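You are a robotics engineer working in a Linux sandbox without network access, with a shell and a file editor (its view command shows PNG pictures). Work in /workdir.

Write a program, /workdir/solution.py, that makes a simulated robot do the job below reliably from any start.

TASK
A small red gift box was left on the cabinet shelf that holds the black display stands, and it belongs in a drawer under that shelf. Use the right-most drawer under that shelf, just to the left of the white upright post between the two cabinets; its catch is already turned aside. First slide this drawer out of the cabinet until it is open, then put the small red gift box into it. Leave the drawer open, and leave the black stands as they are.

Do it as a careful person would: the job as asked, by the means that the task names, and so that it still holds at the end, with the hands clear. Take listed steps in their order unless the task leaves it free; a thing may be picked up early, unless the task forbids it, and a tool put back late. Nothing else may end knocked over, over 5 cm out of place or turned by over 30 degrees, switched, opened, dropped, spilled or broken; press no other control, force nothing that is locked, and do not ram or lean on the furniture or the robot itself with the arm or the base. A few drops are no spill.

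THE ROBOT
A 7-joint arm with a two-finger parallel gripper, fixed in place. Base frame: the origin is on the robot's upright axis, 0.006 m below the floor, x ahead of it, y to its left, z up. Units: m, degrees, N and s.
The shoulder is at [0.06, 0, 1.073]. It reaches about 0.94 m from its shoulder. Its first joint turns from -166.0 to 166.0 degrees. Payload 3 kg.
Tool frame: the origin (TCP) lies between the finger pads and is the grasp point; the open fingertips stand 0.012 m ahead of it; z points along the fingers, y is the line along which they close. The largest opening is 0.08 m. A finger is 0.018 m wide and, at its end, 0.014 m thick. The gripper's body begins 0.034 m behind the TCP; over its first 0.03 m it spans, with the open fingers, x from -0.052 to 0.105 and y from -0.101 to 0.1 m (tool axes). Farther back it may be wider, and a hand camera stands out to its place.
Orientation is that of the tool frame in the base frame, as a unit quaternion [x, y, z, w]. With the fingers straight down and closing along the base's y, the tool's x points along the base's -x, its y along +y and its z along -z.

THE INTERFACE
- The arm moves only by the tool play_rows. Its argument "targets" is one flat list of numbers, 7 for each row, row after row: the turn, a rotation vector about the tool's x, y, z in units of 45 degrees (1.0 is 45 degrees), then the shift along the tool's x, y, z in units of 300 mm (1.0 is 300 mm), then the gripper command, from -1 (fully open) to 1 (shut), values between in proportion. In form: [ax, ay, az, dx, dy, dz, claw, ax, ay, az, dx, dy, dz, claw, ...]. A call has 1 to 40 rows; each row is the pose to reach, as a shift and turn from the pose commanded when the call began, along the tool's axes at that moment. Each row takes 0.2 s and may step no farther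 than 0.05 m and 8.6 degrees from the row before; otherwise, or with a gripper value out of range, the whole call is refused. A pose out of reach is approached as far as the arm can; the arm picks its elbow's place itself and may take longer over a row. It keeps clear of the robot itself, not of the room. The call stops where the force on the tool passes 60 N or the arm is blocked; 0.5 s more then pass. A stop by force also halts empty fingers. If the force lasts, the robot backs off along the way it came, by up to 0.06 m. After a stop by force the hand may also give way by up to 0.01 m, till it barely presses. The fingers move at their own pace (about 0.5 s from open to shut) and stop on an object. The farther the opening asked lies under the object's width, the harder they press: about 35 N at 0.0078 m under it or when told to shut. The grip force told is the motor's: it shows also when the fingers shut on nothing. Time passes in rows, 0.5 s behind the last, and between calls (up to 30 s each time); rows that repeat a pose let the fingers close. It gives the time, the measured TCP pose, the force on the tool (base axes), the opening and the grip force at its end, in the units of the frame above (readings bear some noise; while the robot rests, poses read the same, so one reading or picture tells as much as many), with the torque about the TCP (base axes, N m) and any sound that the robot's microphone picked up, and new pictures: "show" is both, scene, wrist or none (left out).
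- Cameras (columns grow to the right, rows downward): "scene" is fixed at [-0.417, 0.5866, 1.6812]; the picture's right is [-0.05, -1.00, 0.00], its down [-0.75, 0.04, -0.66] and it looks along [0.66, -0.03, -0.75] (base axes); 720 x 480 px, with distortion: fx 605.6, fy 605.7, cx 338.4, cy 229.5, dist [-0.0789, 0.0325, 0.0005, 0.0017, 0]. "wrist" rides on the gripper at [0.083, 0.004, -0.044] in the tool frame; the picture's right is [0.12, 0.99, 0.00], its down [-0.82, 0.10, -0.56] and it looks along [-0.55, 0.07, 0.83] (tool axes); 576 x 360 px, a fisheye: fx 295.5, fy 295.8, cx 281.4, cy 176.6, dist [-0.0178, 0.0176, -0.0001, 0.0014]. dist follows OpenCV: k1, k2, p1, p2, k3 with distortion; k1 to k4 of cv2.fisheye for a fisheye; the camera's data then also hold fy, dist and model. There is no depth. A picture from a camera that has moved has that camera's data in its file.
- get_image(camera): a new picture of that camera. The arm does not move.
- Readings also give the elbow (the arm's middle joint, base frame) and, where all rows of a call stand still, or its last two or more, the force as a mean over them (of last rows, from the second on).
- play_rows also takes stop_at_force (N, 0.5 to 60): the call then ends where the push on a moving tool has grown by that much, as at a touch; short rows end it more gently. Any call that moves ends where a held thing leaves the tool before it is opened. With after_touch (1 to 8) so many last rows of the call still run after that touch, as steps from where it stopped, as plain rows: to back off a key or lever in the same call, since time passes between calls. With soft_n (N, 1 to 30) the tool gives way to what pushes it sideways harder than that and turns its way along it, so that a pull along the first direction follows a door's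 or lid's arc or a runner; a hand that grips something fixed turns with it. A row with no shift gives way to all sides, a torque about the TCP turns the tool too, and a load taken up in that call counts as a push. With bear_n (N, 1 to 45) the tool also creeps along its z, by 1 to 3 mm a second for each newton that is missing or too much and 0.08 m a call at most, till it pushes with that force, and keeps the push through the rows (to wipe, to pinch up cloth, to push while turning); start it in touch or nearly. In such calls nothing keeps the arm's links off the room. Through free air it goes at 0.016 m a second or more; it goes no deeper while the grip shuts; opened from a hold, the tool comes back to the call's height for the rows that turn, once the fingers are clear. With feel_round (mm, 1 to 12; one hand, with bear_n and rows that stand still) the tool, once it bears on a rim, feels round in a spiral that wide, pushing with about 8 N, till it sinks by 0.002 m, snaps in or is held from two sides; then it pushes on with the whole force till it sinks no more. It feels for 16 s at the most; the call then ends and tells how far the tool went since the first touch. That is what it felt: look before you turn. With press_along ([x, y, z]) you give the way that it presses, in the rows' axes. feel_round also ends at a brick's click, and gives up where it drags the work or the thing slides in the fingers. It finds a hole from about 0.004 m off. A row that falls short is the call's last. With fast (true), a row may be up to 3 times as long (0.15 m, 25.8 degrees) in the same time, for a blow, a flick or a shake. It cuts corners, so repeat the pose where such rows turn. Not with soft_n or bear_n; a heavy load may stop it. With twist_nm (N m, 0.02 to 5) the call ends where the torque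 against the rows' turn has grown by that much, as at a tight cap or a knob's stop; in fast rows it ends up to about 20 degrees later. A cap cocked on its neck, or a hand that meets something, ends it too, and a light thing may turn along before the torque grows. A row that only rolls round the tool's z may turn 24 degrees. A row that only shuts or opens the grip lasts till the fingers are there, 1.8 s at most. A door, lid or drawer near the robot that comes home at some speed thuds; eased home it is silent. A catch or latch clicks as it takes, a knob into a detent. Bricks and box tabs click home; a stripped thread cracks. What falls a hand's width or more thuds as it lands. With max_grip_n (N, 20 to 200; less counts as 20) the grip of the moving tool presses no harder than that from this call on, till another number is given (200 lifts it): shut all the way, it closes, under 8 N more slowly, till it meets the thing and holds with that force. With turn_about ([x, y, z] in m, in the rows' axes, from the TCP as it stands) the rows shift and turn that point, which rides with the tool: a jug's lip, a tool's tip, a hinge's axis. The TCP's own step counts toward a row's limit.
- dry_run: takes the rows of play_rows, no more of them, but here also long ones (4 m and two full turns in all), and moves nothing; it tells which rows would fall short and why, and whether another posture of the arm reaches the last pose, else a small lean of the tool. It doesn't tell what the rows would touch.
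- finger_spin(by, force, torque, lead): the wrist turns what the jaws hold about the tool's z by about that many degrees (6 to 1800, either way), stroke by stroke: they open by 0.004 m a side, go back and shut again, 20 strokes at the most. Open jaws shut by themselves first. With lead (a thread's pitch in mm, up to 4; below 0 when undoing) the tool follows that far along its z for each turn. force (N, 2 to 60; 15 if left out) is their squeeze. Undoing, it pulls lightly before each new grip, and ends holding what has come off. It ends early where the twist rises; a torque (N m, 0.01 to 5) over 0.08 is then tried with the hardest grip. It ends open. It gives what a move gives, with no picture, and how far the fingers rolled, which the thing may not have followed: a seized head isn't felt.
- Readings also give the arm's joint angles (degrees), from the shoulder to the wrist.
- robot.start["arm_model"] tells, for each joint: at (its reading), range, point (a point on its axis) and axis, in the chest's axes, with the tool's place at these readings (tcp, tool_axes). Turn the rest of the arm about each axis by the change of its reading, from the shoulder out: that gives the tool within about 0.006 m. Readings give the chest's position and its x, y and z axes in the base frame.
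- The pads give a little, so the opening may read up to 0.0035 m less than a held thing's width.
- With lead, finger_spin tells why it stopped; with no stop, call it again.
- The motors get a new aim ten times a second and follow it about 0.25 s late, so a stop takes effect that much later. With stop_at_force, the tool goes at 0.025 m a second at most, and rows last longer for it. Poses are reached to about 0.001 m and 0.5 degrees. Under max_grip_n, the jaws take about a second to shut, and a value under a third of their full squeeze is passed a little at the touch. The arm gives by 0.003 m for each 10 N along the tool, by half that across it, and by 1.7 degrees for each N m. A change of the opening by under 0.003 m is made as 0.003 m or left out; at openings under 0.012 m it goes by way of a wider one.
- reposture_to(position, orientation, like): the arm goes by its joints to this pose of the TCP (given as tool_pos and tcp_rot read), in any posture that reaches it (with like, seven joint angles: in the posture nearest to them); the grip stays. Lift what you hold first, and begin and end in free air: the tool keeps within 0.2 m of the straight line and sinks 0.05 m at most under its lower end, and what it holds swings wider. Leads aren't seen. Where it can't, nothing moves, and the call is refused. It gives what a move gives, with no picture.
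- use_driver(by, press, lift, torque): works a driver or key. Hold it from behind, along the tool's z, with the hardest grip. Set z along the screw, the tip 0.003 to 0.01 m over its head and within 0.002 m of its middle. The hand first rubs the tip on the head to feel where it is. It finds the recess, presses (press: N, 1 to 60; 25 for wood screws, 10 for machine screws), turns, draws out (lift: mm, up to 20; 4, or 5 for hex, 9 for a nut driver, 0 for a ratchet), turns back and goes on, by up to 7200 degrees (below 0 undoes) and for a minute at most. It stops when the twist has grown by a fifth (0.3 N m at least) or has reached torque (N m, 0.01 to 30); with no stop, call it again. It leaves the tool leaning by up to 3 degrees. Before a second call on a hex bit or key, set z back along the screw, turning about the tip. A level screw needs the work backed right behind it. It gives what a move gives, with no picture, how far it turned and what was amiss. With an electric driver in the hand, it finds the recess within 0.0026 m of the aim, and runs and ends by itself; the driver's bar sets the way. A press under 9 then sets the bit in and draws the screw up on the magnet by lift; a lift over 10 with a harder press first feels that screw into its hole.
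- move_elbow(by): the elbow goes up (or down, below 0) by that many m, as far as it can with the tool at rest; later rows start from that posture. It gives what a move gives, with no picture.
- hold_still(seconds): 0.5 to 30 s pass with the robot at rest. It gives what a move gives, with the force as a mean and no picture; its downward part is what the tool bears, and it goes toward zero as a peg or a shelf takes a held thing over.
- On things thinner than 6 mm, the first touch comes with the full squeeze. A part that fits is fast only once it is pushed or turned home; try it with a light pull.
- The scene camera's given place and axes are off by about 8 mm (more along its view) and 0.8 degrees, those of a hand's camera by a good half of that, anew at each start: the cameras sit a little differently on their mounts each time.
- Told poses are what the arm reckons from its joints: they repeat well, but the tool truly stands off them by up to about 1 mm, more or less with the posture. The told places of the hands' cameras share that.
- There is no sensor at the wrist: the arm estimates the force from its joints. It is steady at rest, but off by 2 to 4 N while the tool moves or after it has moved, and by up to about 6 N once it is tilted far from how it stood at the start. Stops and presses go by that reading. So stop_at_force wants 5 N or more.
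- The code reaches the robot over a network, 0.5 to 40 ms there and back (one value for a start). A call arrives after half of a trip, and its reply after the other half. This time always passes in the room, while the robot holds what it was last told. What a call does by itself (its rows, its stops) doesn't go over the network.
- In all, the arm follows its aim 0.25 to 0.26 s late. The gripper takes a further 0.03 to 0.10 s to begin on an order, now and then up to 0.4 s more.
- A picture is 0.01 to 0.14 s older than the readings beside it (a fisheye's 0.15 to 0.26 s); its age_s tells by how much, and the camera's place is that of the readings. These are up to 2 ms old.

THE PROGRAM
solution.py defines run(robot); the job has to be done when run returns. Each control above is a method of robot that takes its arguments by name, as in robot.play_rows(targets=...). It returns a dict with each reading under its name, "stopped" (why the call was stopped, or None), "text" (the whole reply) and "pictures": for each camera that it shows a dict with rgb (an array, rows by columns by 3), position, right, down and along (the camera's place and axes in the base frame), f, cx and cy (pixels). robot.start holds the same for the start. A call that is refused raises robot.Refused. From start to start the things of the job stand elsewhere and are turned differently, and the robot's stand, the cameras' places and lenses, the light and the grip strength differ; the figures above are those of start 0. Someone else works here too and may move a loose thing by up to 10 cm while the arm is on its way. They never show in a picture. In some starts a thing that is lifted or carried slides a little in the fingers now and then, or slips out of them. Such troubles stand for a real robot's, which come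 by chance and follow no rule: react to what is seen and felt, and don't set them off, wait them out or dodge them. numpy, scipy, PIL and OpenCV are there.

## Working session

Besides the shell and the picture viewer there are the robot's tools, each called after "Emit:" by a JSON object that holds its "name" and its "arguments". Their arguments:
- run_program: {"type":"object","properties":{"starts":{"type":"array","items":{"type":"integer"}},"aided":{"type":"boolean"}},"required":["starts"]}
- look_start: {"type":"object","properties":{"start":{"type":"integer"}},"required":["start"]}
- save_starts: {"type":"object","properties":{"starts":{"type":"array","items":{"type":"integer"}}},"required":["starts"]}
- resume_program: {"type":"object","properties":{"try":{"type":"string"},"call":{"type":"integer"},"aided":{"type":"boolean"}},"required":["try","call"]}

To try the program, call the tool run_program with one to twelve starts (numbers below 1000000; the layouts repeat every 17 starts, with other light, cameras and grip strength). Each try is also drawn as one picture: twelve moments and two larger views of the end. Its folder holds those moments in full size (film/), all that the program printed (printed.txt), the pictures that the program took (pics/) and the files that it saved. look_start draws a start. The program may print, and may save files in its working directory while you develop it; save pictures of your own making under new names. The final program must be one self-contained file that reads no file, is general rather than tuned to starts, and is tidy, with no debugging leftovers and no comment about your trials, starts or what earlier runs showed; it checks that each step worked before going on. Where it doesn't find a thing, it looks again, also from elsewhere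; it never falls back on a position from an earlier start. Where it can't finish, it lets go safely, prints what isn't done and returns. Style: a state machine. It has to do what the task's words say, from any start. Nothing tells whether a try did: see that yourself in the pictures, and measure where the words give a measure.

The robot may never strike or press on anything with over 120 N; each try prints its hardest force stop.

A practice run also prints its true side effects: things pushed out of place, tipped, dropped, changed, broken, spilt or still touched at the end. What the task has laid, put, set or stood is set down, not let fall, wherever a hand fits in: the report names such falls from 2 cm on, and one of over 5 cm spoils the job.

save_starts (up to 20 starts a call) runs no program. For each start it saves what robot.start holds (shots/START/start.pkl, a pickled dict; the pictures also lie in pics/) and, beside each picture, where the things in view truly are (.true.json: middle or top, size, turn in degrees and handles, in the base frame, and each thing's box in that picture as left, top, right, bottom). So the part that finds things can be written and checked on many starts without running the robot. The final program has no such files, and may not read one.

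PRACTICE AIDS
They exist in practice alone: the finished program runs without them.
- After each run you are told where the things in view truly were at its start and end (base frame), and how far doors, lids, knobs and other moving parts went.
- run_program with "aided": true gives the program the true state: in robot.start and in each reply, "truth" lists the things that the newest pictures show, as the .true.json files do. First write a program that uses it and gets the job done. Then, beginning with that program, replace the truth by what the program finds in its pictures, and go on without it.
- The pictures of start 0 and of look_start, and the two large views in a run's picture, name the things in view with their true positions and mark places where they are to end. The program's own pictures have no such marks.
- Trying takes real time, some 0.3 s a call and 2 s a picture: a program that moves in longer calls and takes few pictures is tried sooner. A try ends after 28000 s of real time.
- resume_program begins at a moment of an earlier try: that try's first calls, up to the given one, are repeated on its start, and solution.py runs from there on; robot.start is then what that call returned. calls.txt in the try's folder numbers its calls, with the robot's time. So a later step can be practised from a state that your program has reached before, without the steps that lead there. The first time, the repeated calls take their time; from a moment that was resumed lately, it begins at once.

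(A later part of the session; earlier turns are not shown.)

Emit:
{"name": "run_program", "arguments": {"starts": [132,133,134,135,136,137,138,139,140,141,142,143]}}

```text
start 132: the program ran to its end; ended at 105 s after 67 calls; force stops 0; side effects: none; picture: runs/021_start132/film.png
truly, at the start (base frame, m): short cabinet fourth drawer middle [0.214, 0.832, 0.836], slid to 0.0 (shut 0.0, open 0.234); gift box middle [0.134, 0.798, 1.008], turned 103.0 degrees; long cabinet first glass door middle [0.604, 0.395, 1.232], slid to -0.0 (shut 0.0, open 0.731); long cabinet second glass door middle [0.667, 0.327, 1.232], slid to 0.6686 (shut 0.0, open 0.74); picture frame middle [0.508, 0.676, 1.246], turned -39.0 degrees; picture frame middle [0.508, 0.678, 1.256], turned -40.0 degrees; picture frame middle [0.507, 0.677, 1.277], turned -39.0 degrees; picture frame middle [0.51, 0.677, 1.266], turned -40.0 degrees; picture frame middle [0.511, 0.677, 1.287], turned -40.0 degrees; picture frame middle [0.509, 0.676, 1.297], turned -40.0 degrees; picture frame middle [0.51, 0.678, 1.307], turned -39.0 degrees; picture frame middle [0.51, 0.677, 1.318], turned -39.0 degrees; picture frame middle [0.51, 0.678, 1.328], turned -40.0 degrees; bag of wadding middle [0.369, 0.645, 0.991]; picture frame middle [0.509, 0.678, 1.338], turned -40.0 degrees; picture frame middle [0.509, 0.678, 1.348], turned -39.0 degrees
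truly, at the end (base frame, m): short cabinet fourth drawer middle [0.064, 0.653, 0.836], slid to 0.2334 (shut 0.0, open 0.234); gift box middle [0.129, 0.644, 0.85], turned 91.0 degrees; short cabinet fourth drawer top [0.079, 0.671, 0.804], turned -40.0 degrees; short cabinet fourth drawer catch middle [0.165, 0.713, 0.941], turned to 90.0 degrees (shut 0.0, open 90.0); leather purse middle [0.064, 0.73, 0.842], turned -38.0 degrees; leather purse middle [0.0, 0.655, 0.811], turned -40.0 degrees; leather purse middle [0.061, 0.729, 0.827], turned -38.0 degrees; display stand middle [0.205, 0.836, 0.999], turned -44.0 degrees; leather purse middle [0.063, 0.728, 0.811], turned -39.0 degrees; plate easel middle [0.222, 0.846, 1.306], turned -50.0 degrees; display stand middle [0.074, 0.948, 0.999], turned -43.0 degrees; short cabinet third drawer catch middle [-0.077, 0.915, 0.902], turned to -0.0 degrees (shut 0.0, open 90.0); brass wall plate middle [0.218, 0.843, 1.352], turned -50.0 degrees; bag of wadding middle [0.369, 0.645, 0.991]; display stand middle [0.257, 0.906, 0.999], turned -39.0 degrees; display stand middle [0.137, 1.011, 0.999], turned -37.0 degrees
truly, parts that move: short cabinet fourth drawer slides from 0 (shut) to 234 (open) mm: 0 at the start, 0 to 234.2 on the way, 233.4 at the end; long cabinet first glass door slides from 0 (shut) to 731 (open) mm: -0 at the start, -0 to -0 on the way, -0 at the end; long cabinet second glass door slides from 0 (shut) to 740 (open) mm: 668.6 at the start, 668.6 to 668.6 on the way, 668.6 at the end; short cabinet fourth drawer catch turns from 0 (shut) to 90 (open) degrees: 90 at the start, 90 to 90 on the way, 90 at the end; short cabinet third drawer catch turns from 0 (shut) to 90 (open) degrees: -0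 at the start, -0 to -0 on the way, -0 at the end; short cabinet third drawer slides from 0 (shut) to 234 (open) mm: 0 at the start, 0 to 0 on the way, 0 at the end; long cabinet first drawer catch turns from 0 (shut) to 90 (open) degrees: -0 at the start, -0 to -0 on the way, -0 at the end; long cabinet first drawer slides from 0 (shut) to 234 (open) mm: 0 at the start, 0 to 0 on the way, 0 at the end
Done: the drawer is 100% open and the box is in it.

start 133: the program ran to its end; ended at 109 s after 69 calls; force stops 0; side effects: none; picture: runs/021_start133/film.png
truly, at the start (base frame, m): short cabinet fourth drawer middle [0.774, 0.23, 0.829], slid to 0.0 (shut 0.0, open 0.236); gift box middle [0.713, 0.385, 1.001], turned -82.0 degrees; bag of wadding middle [0.716, -0.009, 0.985]; short cabinet fourth drawer catch middle [0.648, 0.197, 0.935], turned to 90.0 degrees (shut 0.0, open 90.0); plate easel middle [0.79, 0.232, 1.303], turned -103.0 degrees; brass wall plate middle [0.786, 0.233, 1.349], turned -103.0 degrees; picture frame middle [0.826, -0.102, 1.242], turned -92.0 degrees; long cabinet first drawer catch middle [0.634, -0.086, 0.896], turned to -0.0 degrees (shut 0.0, open 90.0); picture frame middle [0.828, -0.101, 1.253], turned -93.0 degrees; picture frame middle [0.826, -0.101, 1.273], turned -92.0 degrees; picture frame middle [0.828, -0.103, 1.263], turned -93.0 degrees; display stand middle [0.783, 0.235, 0.995], turned -89.0 degrees; picture frame middle [0.829, -0.104, 1.283], turned -93.0 degrees; picture frame middle [0.827, -0.103, 1.294], turned -93.0 degrees; picture frame middle [0.828, -0.103, 1.304], turned -92.0 degrees; film roll middle [0.863, -0.095, 1.155], turned -97.0 degrees
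truly, at the end (base frame, m): short cabinet fourth drawer middle [0.539, 0.242, 0.829], slid to 0.2348 (shut 0.0, open 0.236); gift box middle [0.559, 0.195, 0.843], turned -132.0 degrees; short cabinet fourth drawer top [0.562, 0.24, 0.796], turned -93.0 degrees; short cabinet fourth drawer catch middle [0.648, 0.197, 0.935], turned to 90.0 degrees (shut 0.0, open 90.0); leather purse middle [0.601, 0.289, 0.835], turned -91.0 degrees; leather purse middle [0.502, 0.294, 0.804], turned -93.0 degrees; leather purse middle [0.598, 0.29, 0.819], turned -91.0 degrees; leather purse middle [0.599, 0.288, 0.804], turned -92.0 degrees; display stand middle [0.783, 0.235, 0.995], turned -89.0 degrees; plate easel middle [0.79, 0.232, 1.303], turned -103.0 degrees; short cabinet third drawer catch middle [0.665, 0.514, 0.896], turned to -0.0 degrees (shut 0.0, open 90.0); display stand middle [0.798, 0.414, 0.995], turned -94.0 degrees; bag of wadding middle [0.716, -0.009, 0.985]; brass wall plate middle [0.786, 0.233, 1.349], turned -103.0 degrees; display stand middle [0.878, 0.23, 0.995], turned -93.0 degrees; long cabinet first drawer catch middle [0.634, -0.086, 0.896], turned to -0.0 degrees (shut 0.0, open 90.0)
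truly, parts that move: short cabinet fourth drawer slides from 0 (shut) to 236 (open) mm: 0 at the start, 0 to 236.1 on the way, 234.8 at the end; short cabinet fourth drawer catch turns from 0 (shut) to 90 (open) degrees: 90 at the start, 90 to 90 on the way, 90 at the end; long cabinet first drawer catch turns from 0 (shut) to 90 (open) degrees: -0 at the start, -0 to -0 on the way, -0 at the end; short cabinet third drawer catch turns from 0 (shut) to 90 (open) degrees: -0 at the start, -0 to -0 on the way, -0 at the end; short cabinet third drawer slides from 0 (shut) to 236 (open) mm: 0 at the start, 0 to 0 on the way, 0 at the end; long cabinet first drawer slides from 0 (shut) to 236 (open) mm: 0 at the start, 0 to 0 on the way, 0 at the end
Done: the drawer is 99% open and the box is in it.

start 134: the program ran to its end; ended at 121 s after 69 calls; force stops 0; side effects: none; picture: runs/021_start134/film.png
truly, at the start (base frame, m): short cabinet fourth drawer middle [0.477, 0.641, 0.921], slid to 0.0 (shut 0.0, open 0.261); gift box middle [0.365, 0.642, 1.111], turned 26.0 degrees
truly, at the end (base frame, m): short cabinet fourth drawer middle [0.281, 0.47, 0.921], slid to 0.2602 (shut 0.0, open 0.261); gift box middle [0.327, 0.443, 0.937], turned -14.0 degrees; short cabinet fourth drawer top [0.3, 0.487, 0.885], turned -49.0 degrees; short cabinet fourth drawer catch middle [0.403, 0.519, 1.038], turned to 90.0 degrees (shut 0.0, open 90.0); leather purse middle [0.294, 0.556, 0.928], turned -47.0 degrees; leather purse middle [0.211, 0.484, 0.893], turned -49.0 degrees; display stand middle [0.478, 0.608, 1.101], turned -50.0 degrees; leather purse middle [0.291, 0.555, 0.911], turned -47.0 degrees; leather purse middle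 [0.293, 0.554, 0.893], turned -48.0 degrees; display stand middle [0.353, 0.756, 1.101], turned -50.0 degrees; plate easel middle [0.489, 0.655, 1.446], turned -59.0 degrees; short cabinet third drawer catch middle [0.172, 0.784, 0.995], turned to -0.0 degrees (shut 0.0, open 90.0); brass wall plate middle [0.484, 0.652, 1.496], turned -59.0 degrees; bag of wadding middle [0.614, 0.407, 1.094]; display stand middle [0.552, 0.675, 1.101], turned -47.0 degrees
truly, parts that move: short cabinet fourth drawer slides from 0 (shut) to 261 (open) mm: 0 at the start, 0 to 261.1 on the way, 260.2 at the end; short cabinet fourth drawer catch turns from 0 (shut) to 90 (open) degrees: 90 at the start, 90 to 90 on the way, 90 at the end; short cabinet third drawer catch turns from 0 (shut) to 90 (open) degrees: -0 at the start, -0 to -0 on the way, -0 at the end; short cabinet third drawer slides from 0 (shut) to 261 (open) mm: 0 at the start, 0 to 0 on the way, 0 at the end; long cabinet first drawer catch turns from 0 (shut) to 90 (open) degrees: -0 at the start, -0 to -0 on the way, -0 at the end; long cabinet first drawer slides from 0 (shut) to 261 (open) mm: 0 at the start, 0 to 0 on the way, 0 at the end; short cabinet second glass door slides from 0 (shut) to 522 (open) mm: 446 at the start, 446 to 446 on the way, 446 at the end
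Done: the drawer is 100% open and the box is in it.

start 135: the program ran to its end; ended at 149 s after 99 calls; force stops 0; side effects: none; picture: runs/021_start135/film.png
truly, at the start (base frame, m): short cabinet fourth drawer middle [0.893, -0.373, 0.821], slid to 0.0 (shut 0.0, open 0.233); gift box middle [0.784, -0.213, 0.992], turned 18.0 degrees; short cabinet second glass door middle [0.747, 0.187, 1.214], slid to 0.4283 (shut 0.0, open 0.465); short cabinet first glass door middle [0.724, 0.288, 1.214], slid to 0.0 (shut 0.0, open 0.512)
truly, at the end (base frame, m): short cabinet fourth drawer middle [0.661, -0.398, 0.821], slid to 0.2327 (shut 0.0, open 0.233); gift box middle [0.683, -0.45, 0.835], turned -44.0 degrees; short cabinet fourth drawer top [0.684, -0.396, 0.789], turned -84.0 degrees; short cabinet fourth drawer catch middle [0.776, -0.425, 0.925], turned to 90.0 degrees (shut 0.0, open 90.0); leather purse middle [0.715, -0.342, 0.827], turned -82.0 degrees; leather purse middle [0.617, -0.353, 0.796], turned -84.0 degrees; leather purse middle [0.711, -0.341, 0.812], turned -82.0 degrees; display stand middle [0.888, -0.367, 0.982], turned -95.0 degrees; leather purse middle [0.713, -0.343, 0.796], turned -83.0 degrees; plate easel middle [0.908, -0.369, 1.288], turned -94.0 degrees; display stand middle [0.878, -0.189, 0.982], turned -79.0 degrees; short cabinet third drawer catch middle [0.743, -0.113, 0.887], turned to -0.0 degrees (shut 0.0, open 90.0); bag of wadding middle [0.874, -0.614, 0.975]; brass wall plate middle [0.904, -0.368, 1.333], turned -94.0 degrees; display stand middle [0.985, -0.358, 0.982], turned -87.0 degrees; display stand middle [0.968, -0.182, 0.982], turned -77.0 degrees
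truly, parts that move: short cabinet fourth drawer slides from 0 (shut) to 233 (open) mm: 0 at the start, 0 to 232.7 on the way, 232.7 at the end; short cabinet second glass door slides from 0 (shut) to 465 (open) mm: 428.3 at the start, 428.3 to 428.3 on the way, 428.3 at the end; short cabinet first glass door slides from 0 (shut) to 512 (open) mm: 0 at the start, 0 to 0 on the way, 0 at the end; short cabinet fourth drawer catch turns from 0 (shut) to 90 (open) degrees: 90 at the start, 90 to 90 on the way, 90 at the end; short cabinet third drawer catch turns from 0 (shut) to 90 (open) degrees: -0 at the start, -0 to -0 on the way, -0 at the end; short cabinet third drawer slides from 0 (shut) to 233 (open) mm: 0 at the start, 0 to 0 on the way, 0 at the end; long cabinet first drawer catch turns from 0 (shut) to 90 (open) degrees: -0 at the start, -0 to -0 on the way, -0 at the end; long cabinet first drawer slides from 0 (shut) to 233 (open) mm: 0 at the start, 0 to 0 on the way, 0 at the end
The box has slid in the fingers.
Done: the drawer is 100% open and the box is in it.

start 136: the program ran to its end; ended at 144 s after 76 calls; force stops 0; side effects: none; picture: runs/021_start136/film.png
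truly, at the start (base frame, m): short cabinet fourth drawer middle [0.244, 0.738, 0.826], slid to 0.0 (shut 0.0, open 0.232); gift box middle [0.115, 0.796, 0.995], turned 40.0 degrees
truly, at the end (base frame, m): short cabinet fourth drawer middle [0.073, 0.583, 0.826], slid to 0.2312 (shut 0.0, open 0.232); gift box middle [0.12, 0.566, 0.84], turned 0.0 degrees; short cabinet fourth drawer top [0.09, 0.599, 0.794], turned -48.0 degrees; short cabinet fourth drawer catch middle [0.18, 0.628, 0.93], turned to 90.0 degrees (shut 0.0, open 90.0); leather purse middle [0.083, 0.66, 0.832], turned -46.0 degrees; leather purse middle [0.01, 0.594, 0.801], turned -48.0 degrees; leather purse middle [0.08, 0.658, 0.817], turned -46.0 degrees; leather purse middle [0.082, 0.658, 0.801], turned -47.0 degrees; plate easel middle [0.254, 0.751, 1.292], turned -58.0 degrees; display stand middle [0.259, 0.765, 0.991], turned -49.0 degrees; polish bottle middle [0.018, 0.896, 1.0], turned -93.0 degrees; short cabinet third drawer catch middle [-0.03, 0.86, 0.892], turned to -0.0 degrees (shut 0.0, open 90.0); bag of wadding middle [0.37, 0.533, 0.98]; display stand middle [0.145, 0.895, 0.991], turned -49.0 degrees; brass wall plate middle [0.25, 0.749, 1.337], turned -58.0 degrees; display stand middle [0.323, 0.819, 0.991], turned -48.0 degrees
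truly, parts that move: short cabinet fourth drawer slides from 0 (shut) to 232 (open) mm: 0 at the start, 0 to 232.1 on the way, 231.2 at the end; short cabinet fourth drawer catch turns from 0 (shut) to 90 (open) degrees: 90 at the start, 90 to 90 on the way, 90 at the end; short cabinet third drawer catch turns from 0 (shut) to 90 (open) degrees: -0 at the start, -0 to -0 on the way, -0 at the end; short cabinet third drawer slides from 0 (shut) to 232 (open) mm: 0 at the start, 0 to 0 on the way, 0 at the end; long cabinet first drawer catch turns from 0 (shut) to 90 (open) degrees: -0 at the start, -0 to -0 on the way, -0 at the end; long cabinet first drawer slides from 0 (shut) to 232 (open) mm: 0 at the start, 0 to 0 on the way, 0 at the end
Done: the drawer is 100% open and the box is in it.

start 137: the program ran to its end; ended at 135 s after 83 calls; force stops 0; side effects: none; picture: runs/021_start137/film.png
truly, at the start (base frame, m): short cabinet fourth drawer middle [0.6, 0.472, 0.945], slid to 0.0 (shut 0.0, open 0.27); gift box middle [0.381, 0.552, 1.144], turned 9.0 degrees; plate easel middle [0.611, 0.488, 1.487], turned -56.0 degrees; brass wall plate middle [0.607, 0.485, 1.539], turned -56.0 degrees; short cabinet fourth drawer catch middle [0.529, 0.343, 1.066], turned to 90.0 degrees (shut 0.0, open 90.0); display stand middle [0.537, 0.502, 1.134], turned -45.0 degrees
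truly, at the end (base frame, m): short cabinet fourth drawer middle [0.405, 0.286, 0.945], slid to 0.2698 (shut 0.0, open 0.27); gift box middle [0.473, 0.243, 0.961], turned 40.0 degrees; short cabinet fourth drawer top [0.425, 0.304, 0.907], turned -46.0 degrees; short cabinet fourth drawer catch middle [0.529, 0.343, 1.066], turned to 90.0 degrees (shut 0.0, open 90.0); leather purse middle [0.415, 0.375, 0.952], turned -44.0 degrees; leather purse middle [0.333, 0.296, 0.916], turned -46.0 degrees; display stand middle [0.537, 0.502, 1.134], turned -45.0 degrees; leather purse middle [0.411, 0.374, 0.934], turned -45.0 degrees; copper tumbler middle [0.645, 0.4, 1.133], turned 94.0 degrees; leather purse middle [0.414, 0.373, 0.916], turned -45.0 degrees; plate easel middle [0.611, 0.488, 1.487], turned -56.0 degrees; short cabinet third drawer catch middle [0.278, 0.605, 1.021], turned to -0.0 degrees (shut 0.0, open 90.0); display stand middle [0.404, 0.65, 1.134], turned -47.0 degrees; brass wall plate middle [0.607, 0.485, 1.539], turned -56.0 degrees
truly, parts that move: short cabinet fourth drawer slides from 0 (shut) to 270 (open) mm: 0 at the start, 0 to 269.9 on the way, 269.8 at the end; short cabinet fourth drawer catch turns from 0 (shut) to 90 (open) degrees: 90 at the start, 90 to 90 on the way, 90 at the end; short cabinet third drawer catch turns from 0 (shut) to 90 (open) degrees: -0 at the start, -0 to -0 on the way, -0 at the end; short cabinet third drawer slides from 0 (shut) to 270 (open) mm: 0 at the start, 0 to 0 on the way, 0 at the end; long cabinet first drawer catch turns from 0 (shut) to 90 (open) degrees: -0 at the start, -0 to -0 on the way, -0 at the end; long cabinet first drawer slides from 0 (shut) to 270 (open) mm: 0 at the start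, 0 to 0 on the way, 0 at the end
Done: the drawer is 100% open and the box is in it.

start 138: the program ran to its end; ended at 112 s after 69 calls; force stops 0; side effects: none; picture: runs/021_start138/film.png
truly, at the start (base frame, m): short cabinet fourth drawer middle [0.491, -0.631, 0.841], slid to 0.0 (shut 0.0, open 0.24); gift box middle [0.52, -0.441, 1.019], turned 54.0 degrees; short cabinet third drawer catch middle [0.608, -0.344, 0.909], turned to -0.0 degrees (shut 0.0, open 90.0); display stand middle [0.652, -0.453, 1.009], turned -137.0 degrees
truly, at the end (base frame, m): short cabinet fourth drawer middle [0.325, -0.459, 0.841], slid to 0.2384 (shut 0.0, open 0.24); gift box middle [0.305, -0.504, 0.855], turned -6.0 degrees; short cabinet fourth drawer top [0.342, -0.476, 0.807], turned -136.0 degrees; short cabinet fourth drawer catch middle [0.375, -0.568, 0.949], turned to 90.0 degrees (shut 0.0, open 90.0); display stand middle [0.513, -0.569, 1.009], turned -139.0 degrees; leather purse middle [0.405, -0.467, 0.847], turned -134.0 degrees; leather purse middle [0.334, -0.394, 0.815], turned -136.0 degrees; leather purse middle [0.403, -0.464, 0.831], turned -134.0 degrees; leather purse middle [0.403, -0.466, 0.815], turned -135.0 degrees; plate easel middle [0.505, -0.641, 1.323], turned -146.0 degrees; short cabinet third drawer catch middle [0.608, -0.344, 0.909], turned to -0.0 degrees (shut 0.0, open 90.0); display stand middle [0.652, -0.453, 1.009], turned -137.0 degrees; display stand middle [0.573, -0.645, 1.009], turned -137.0 degrees; brass wall plate middle [0.502, -0.637, 1.369], turned -146.0 degrees; bag of wadding middle [0.283, -0.767, 1.0]; display stand middle [0.71, -0.517, 1.009], turned -136.0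 degrees
truly, parts that move: short cabinet fourth drawer slides from 0 (shut) to 240 (open) mm: 0 at the start, 0 to 239.8 on the way, 238.4 at the end; short cabinet third drawer catch turns from 0 (shut) to 90 (open) degrees: -0 at the start, -0 to -0 on the way, -0 at the end; short cabinet fourth drawer catch turns from 0 (shut) to 90 (open) degrees: 90 at the start, 90 to 90 on the way, 90 at the end; short cabinet third drawer slides from 0 (shut) to 240 (open) mm: 0 at the start, 0 to 0 on the way, 0 at the end; long cabinet first drawer catch turns from 0 (shut) to 90 (open) degrees: -0 at the start, -0 to -0 on the way, -0 at the end; long cabinet first drawer slides from 0 (shut) to 240 (open) mm: 0 at the start, 0 to 0 on the way, 0 at the end
Done: the drawer is 99% open and the box is in it.

start 139: the program ran to its end; ended at 107 s after 67 calls; force stops 0; side effects: none; picture: runs/021_start139/film.png
truly, at the start (base frame, m): short cabinet fourth drawer middle [0.362, 0.787, 0.823], slid to 0.0 (shut 0.0, open 0.23); gift box middle [0.269, 0.758, 0.992], turned -157.0 degrees
truly, at the end (base frame, m): short cabinet fourth drawer middle [0.198, 0.627, 0.823], slid to 0.2294 (shut 0.0, open 0.23); gift box middle [0.256, 0.618, 0.837], turned -179.0 degrees; short cabinet fourth drawer top [0.214, 0.643, 0.79], turned -46.0 degrees; short cabinet fourth drawer catch middle [0.303, 0.676, 0.926], turned to 90.0 degrees (shut 0.0, open 90.0); leather purse middle [0.205, 0.703, 0.828], turned -43.0 degrees; leather purse middle [0.136, 0.635, 0.798], turned -45.0 degrees; leather purse middle [0.202, 0.702, 0.813], turned -44.0 degrees; display stand middle [0.378, 0.74, 0.981], turned -46.0 degrees; leather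 purse middle [0.205, 0.701, 0.798], turned -44.0 degrees; display stand middle [0.257, 0.872, 0.981], turned -47.0 degrees; plate easel middle [0.372, 0.8, 1.285], turned -56.0 degrees; short cabinet third drawer catch middle [0.086, 0.897, 0.888], turned to -0.0 degrees (shut 0.0, open 90.0); bag of wadding middle [0.495, 0.589, 0.975]; display stand middle [0.438, 0.804, 0.981], turned -44.0 degrees; display stand middle [0.319, 0.931, 0.981], turned -49.0 degrees; display stand middle [0.144, 0.985, 0.981], turned -47.0 degrees
truly, parts that move: short cabinet fourth drawer slides from 0 (shut) to 230 (open) mm: 0 at the start, 0 to 230.3 on the way, 229.4 at the end; short cabinet fourth drawer catch turns from 0 (shut) to 90 (open) degrees: 90 at the start, 90 to 90 on the way, 90 at the end; short cabinet third drawer catch turns from 0 (shut) to 90 (open) degrees: -0 at the start, -0 to -0 on the way, -0 at the end; short cabinet third drawer slides from 0 (shut) to 230 (open) mm: 0 at the start, 0 to 0 on the way, 0 at the end; long cabinet first drawer catch turns from 0 (shut) to 90 (open) degrees: -0 at the start, -0 to -0 on the way, -0 at the end; long cabinet first drawer slides from 0 (shut) to 230 (open) mm: 0 at the start, 0 to 0 on the way, 0 at the end
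Done: the drawer is 100% open and the box is in it.

start 140: the program ran to its end; ended at 193 s after 130 calls; force stops 0; side effects: none; picture: runs/021_start140/film.png
truly, at the start (base frame, m): short cabinet fourth drawer middle [0.49, 0.732, 0.821], slid to 0.0 (shut 0.0, open 0.233); gift box middle [0.331, 0.661, 0.991], turned 92.0 degrees; short cabinet third drawer catch middle [0.211, 0.621, 0.887], turned to -0.0 degrees (shut 0.0, open 90.0); display stand middle [0.242, 0.722, 0.982], turned 2.0 degrees; short cabinet second glass door middle [-0.073, 0.669, 1.215], slid to 0.4164 (shut 0.0, open 0.466); display stand middle [0.076, 0.718, 0.982], turned 15.0 degrees; plate easel middle [0.488, 0.748, 1.289], turned -12.0 degrees; display stand middle [0.425, 0.712, 0.982], turned -4.0 degrees; brass wall plate middle [0.487, 0.744, 1.334], turned -12.0 degrees; short cabinet fourth drawer catch middle [0.524, 0.609, 0.925], turned to 90.0 degrees (shut 0.0, open 90.0); display stand middle [0.249, 0.815, 0.982], turned -4.0 degrees
truly, at the end (base frame, m): short cabinet fourth drawer middle [0.481, 0.5, 0.821], slid to 0.2322 (shut 0.0, open 0.233); gift box middle [0.538, 0.515, 0.835], turned 31.0 degrees; short cabinet fourth drawer top [0.482, 0.523, 0.788], turned -2.0 degrees; short cabinet fourth drawer catch middle [0.524, 0.609, 0.925], turned to 90.0 degrees (shut 0.0, open 90.0); leather purse middle [0.433, 0.561, 0.827], turned 0.0 degrees; leather purse middle [0.429, 0.463, 0.796], turned -2.0 degrees; display stand middle [0.425, 0.712, 0.982], turned -4.0 degrees; leather purse middle [0.432, 0.558, 0.811], turned -1.0 degrees; leather purse middle [0.434, 0.559, 0.796], turned -1.0 degrees; plate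 easel middle [0.488, 0.748, 1.289], turned -12.0 degrees; short cabinet third drawer catch middle [0.211, 0.621, 0.887], turned to -0.0 degrees (shut 0.0, open 90.0); display stand middle [0.242, 0.722, 0.982], turned 2.0 degrees; bag of wadding middle [0.726, 0.678, 0.975]; brass wall plate middle [0.487, 0.744, 1.334], turned -12.0 degrees; display stand middle [0.426, 0.806, 0.982], turned -7.0 degrees; long cabinet first drawer catch middle [0.803, 0.597, 0.887], turned to -0.0 degrees (shut 0.0, open 90.0)
truly, parts that move: short cabinet fourth drawer slides from 0 (shut) to 233 (open) mm: 0 at the start, 0 to 233 on the way, 232.2 at the end; short cabinet third drawer catch turns from 0 (shut) to 90 (open) degrees: -0 at the start, -0 to -0 on the way, -0 at the end; short cabinet second glass door slides from 0 (shut) to 466 (open) mm: 416.4 at the start, 416.4 to 416.4 on the way, 416.4 at the end; short cabinet fourth drawer catch turns from 0 (shut) to 90 (open) degrees: 90 at the start, 90 to 90 on the way, 90 at the end; short cabinet third drawer slides from 0 (shut) to 233 (open) mm: 0 at the start, 0 to 0 on the way, 0 at the end; long cabinet first drawer catch turns from 0 (shut) to 90 (open) degrees: -0 at the start, -0 to -0 on the way, -0 at the end; long cabinet first drawer slides from 0 (shut) to 233 (open) mm: 0 at the start, 0 to 0 on the way, 0 at the end
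The box has slid in the fingers.
The box has slid in the fingers.
Done: the drawer is 100% open and the box is in it.

start 141: the program ran to its end; ended at 144 s after 87 calls; force stops 0; side effects: none; picture: runs/021_start141/film.png
truly, at the start (base frame, m): short cabinet fourth drawer middle [0.336, 0.699, 0.925], slid to 0.0 (shut 0.0, open 0.259); gift box middle [0.196, 0.676, 1.117], turned -83.0 degrees; plate easel middle [0.345, 0.715, 1.446], turned -50.0 degrees; brass wall plate middle [0.341, 0.712, 1.496], turned -50.0 degrees; short cabinet fourth drawer catch middle [0.281, 0.568, 1.042], turned to 90.0 degrees (shut 0.0, open 90.0)
truly, at the end (base frame, m): short cabinet fourth drawer middle [0.169, 0.501, 0.925], slid to 0.2594 (shut 0.0, open 0.259); gift box middle [0.236, 0.483, 0.941], turned -93.0 degrees; short cabinet fourth drawer top [0.185, 0.521, 0.889], turned -40.0 degrees; short cabinet fourth drawer catch middle [0.281, 0.568, 1.042], turned to 90.0 degrees (shut 0.0, open 90.0); leather purse middle [0.168, 0.587, 0.932], turned -38.0 degrees; leather purse middle [0.098, 0.504, 0.898], turned -40.0 degrees; display stand middle [0.262, 0.734, 1.106], turned -41.0 degrees; leather purse middle [0.165, 0.586, 0.915], turned -39.0 degrees; hand bell middle [0.388, 0.636, 1.123], turned -173.0 degrees; leather purse middle [0.168, 0.585, 0.898], turned -39.0 degrees; plate easel middle [0.345, 0.715, 1.446], turned -50.0 degrees; short cabinet third drawer catch middle [0.015, 0.793, 0.999], turned to -0.0 degrees (shut 0.0, open 90.0); display stand middle [0.122, 0.856, 1.106], turned -38.0 degrees; brass wall plate middle [0.341, 0.712, 1.496], turned -50.0 degrees; display stand middle [0.325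, 0.804, 1.106], turned -40.0 degrees; bag of wadding middle [0.506, 0.49, 1.097]
truly, parts that move: short cabinet fourth drawer slides from 0 (shut) to 259 (open) mm: 0 at the start, 0 to 259.5 on the way, 259.4 at the end; short cabinet fourth drawer catch turns from 0 (shut) to 90 (open) degrees: 90 at the start, 90 to 90 on the way, 90 at the end; short cabinet third drawer catch turns from 0 (shut) to 90 (open) degrees: -0 at the start, -0 to -0 on the way, -0 at the end; short cabinet third drawer slides from 0 (shut) to 259 (open) mm: 0 at the start, 0 to 0 on the way, 0 at the end; long cabinet first drawer catch turns from 0 (shut) to 90 (open) degrees: -0 at the start, -0 to -0 on the way, -0 at the end; long cabinet first drawer slides from 0 (shut) to 259 (open) mm: 0 at the start, 0 to 0 on the way, 0 at the end
Done: the drawer is 100% open and the box is in it.

start 142: the program ran to its end; ended at 114 s after 68 calls; force stops 0; side effects: none; picture: runs/021_start142/film.png
truly, at the start (base frame, m): short cabinet fourth drawer middle [0.531, -0.618, 0.917], slid to 0.0 (shut 0.0, open 0.261); gift box middle [0.522, -0.513, 1.107], turned 165.0 degrees; plate easel middle [0.547, -0.627, 1.441], turned -139.0 degrees; brass wall plate middle [0.544, -0.623, 1.491], turned -139.0 degrees; short cabinet fourth drawer catch middle [0.398, -0.565, 1.034], turned to 90.0 degrees (shut 0.0, open 90.0); paper tube middle [0.609, -0.391, 1.172], turned 27.0 degrees
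truly, at the end (base frame, m): short cabinet fourth drawer middle [0.33, -0.454, 0.917], slid to 0.2599 (shut 0.0, open 0.261); gift box middle [0.314, -0.52, 0.933], turned 85.0 degrees; short cabinet fourth drawer top [0.35, -0.47, 0.881], turned -129.0 degrees; short cabinet fourth drawer catch middle [0.398, -0.565, 1.034], turned to 90.0 degrees (shut 0.0, open 90.0); paper tube middle [0.609, -0.391, 1.172], turned 27.0 degrees; leather purse middle [0.416, -0.452, 0.924], turned -127.0 degrees; leather purse middle [0.331, -0.383, 0.89], turned -129.0 degrees; leather purse middle [0.414, -0.449, 0.907], turned -127.0 degrees; leather purse middle [0.414, -0.452, 0.89], turned -128.0 degrees; display stand middle [0.553, -0.622, 1.098], turned -130.0 degrees; plate easel middle [0.547, -0.627, 1.441], turned -139.0 degrees; short cabinet third drawer catch middle [0.62, -0.293, 0.991], turned to -0.0 degrees (shut 0.0, open 90.0); display stand middle [0.675, -0.477, 1.098], turned -130.0 degrees; brass wall plate middle [0.544, -0.623, 1.491], turned -139.0 degrees; bag of wadding middle [0.325, -0.793, 1.09]
truly, parts that move: short cabinet fourth drawer slides from 0 (shut) to 261 (open) mm: 0 at the start, 0 to 260.7 on the way, 259.9 at the end; short cabinet fourth drawer catch turns from 0 (shut) to 90 (open) degrees: 90 at the start, 90 to 90 on the way, 90 at the end; short cabinet third drawer catch turns from 0 (shut) to 90 (open) degrees: -0 at the start, -0 to -0 on the way, -0 at the end; short cabinet third drawer slides from 0 (shut) to 261 (open) mm: 0 at the start, 0 to 0 on the way, 0 at the end; long cabinet first drawer catch turns from 0 (shut) to 90 (open) degrees: -0 at the start, -0 to -0 on the way, -0 at the end; long cabinet first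 drawer slides from 0 (shut) to 261 (open) mm: 0 at the start, 0 to 0 on the way, 0 at the end
Done: the drawer is 100% open and the box is in it.

start 143: the program ran to its end; ended at 157 s after 95 calls; force stops 0; side effects: none; picture: runs/021_start143/film.png
truly, at the start (base frame, m): short cabinet fourth drawer middle [0.232, 0.777, 0.903], slid to 0.0 (shut 0.0, open 0.258); gift box middle [0.112, 0.691, 1.093], turned 64.0 degrees
truly, at the end (base frame, m): short cabinet fourth drawer middle [0.212, 0.521, 0.903], slid to 0.2566 (shut 0.0, open 0.258); gift box middle [0.272, 0.534, 0.919], turned 31.0 degrees; short cabinet fourth drawer top [0.214, 0.547, 0.868], turned -5.0 degrees; short cabinet fourth drawer catch middle [0.264, 0.639, 1.019], turned to 90.0 degrees (shut 0.0, open 90.0); leather purse middle [0.162, 0.591, 0.91], turned -2.0 degrees; display stand middle [0.177, 0.76, 1.084], turned -5.0 degrees; leather purse middle [0.153, 0.482, 0.876], turned -4.0 degrees; leather purse middle [0.16, 0.587, 0.893], turned -3.0 degrees; leather purse middle [0.162, 0.589, 0.876], turned -3.0 degrees; plate easel middle [0.23, 0.795, 1.421], turned -15.0 degrees; display stand middle [-0.013, 0.776, 1.084], turned 0.0 degrees; short cabinet third drawer catch middle [-0.082, 0.667, 0.976], turned to -0.0 degrees (shut 0.0, open 90.0); brass wall plate middle [0.229, 0.79, 1.471], turned -15.0 degrees; bag of wadding middle [0.49, 0.707, 1.074]; display stand middle [0.184, 0.86, 1.084], turned -1.0 degrees
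truly, parts that move: short cabinet fourth drawer slides from 0 (shut) to 258 (open) mm: 0 at the start, 0 to 257.8 on the way, 256.6 at the end; short cabinet fourth drawer catch turns from 0 (shut) to 90 (open) degrees: 90 at the start, 90 to 90 on the way, 90 at the end; short cabinet third drawer catch turns from 0 (shut) to 90 (open) degrees: -0 at the start, -0 to -0 on the way, -0 at the end; short cabinet third drawer slides from 0 (shut) to 258 (open) mm: 0 at the start, 0 to 0 on the way, 0 at the end; long cabinet first drawer catch turns from 0 (shut) to 90 (open) degrees: -0 at the start, -0 to -0 on the way, -0 at the end; long cabinet first drawer slides from 0 (shut) to 258 (open) mm: 0 at the start, 0 to 0 on the way, 0 at the end
CARRY: a move was stopped: stopped in row 3: the held thing left the tool; the commanded pose is now the measured one
Done: the drawer is 99% open and the box is in it.
```

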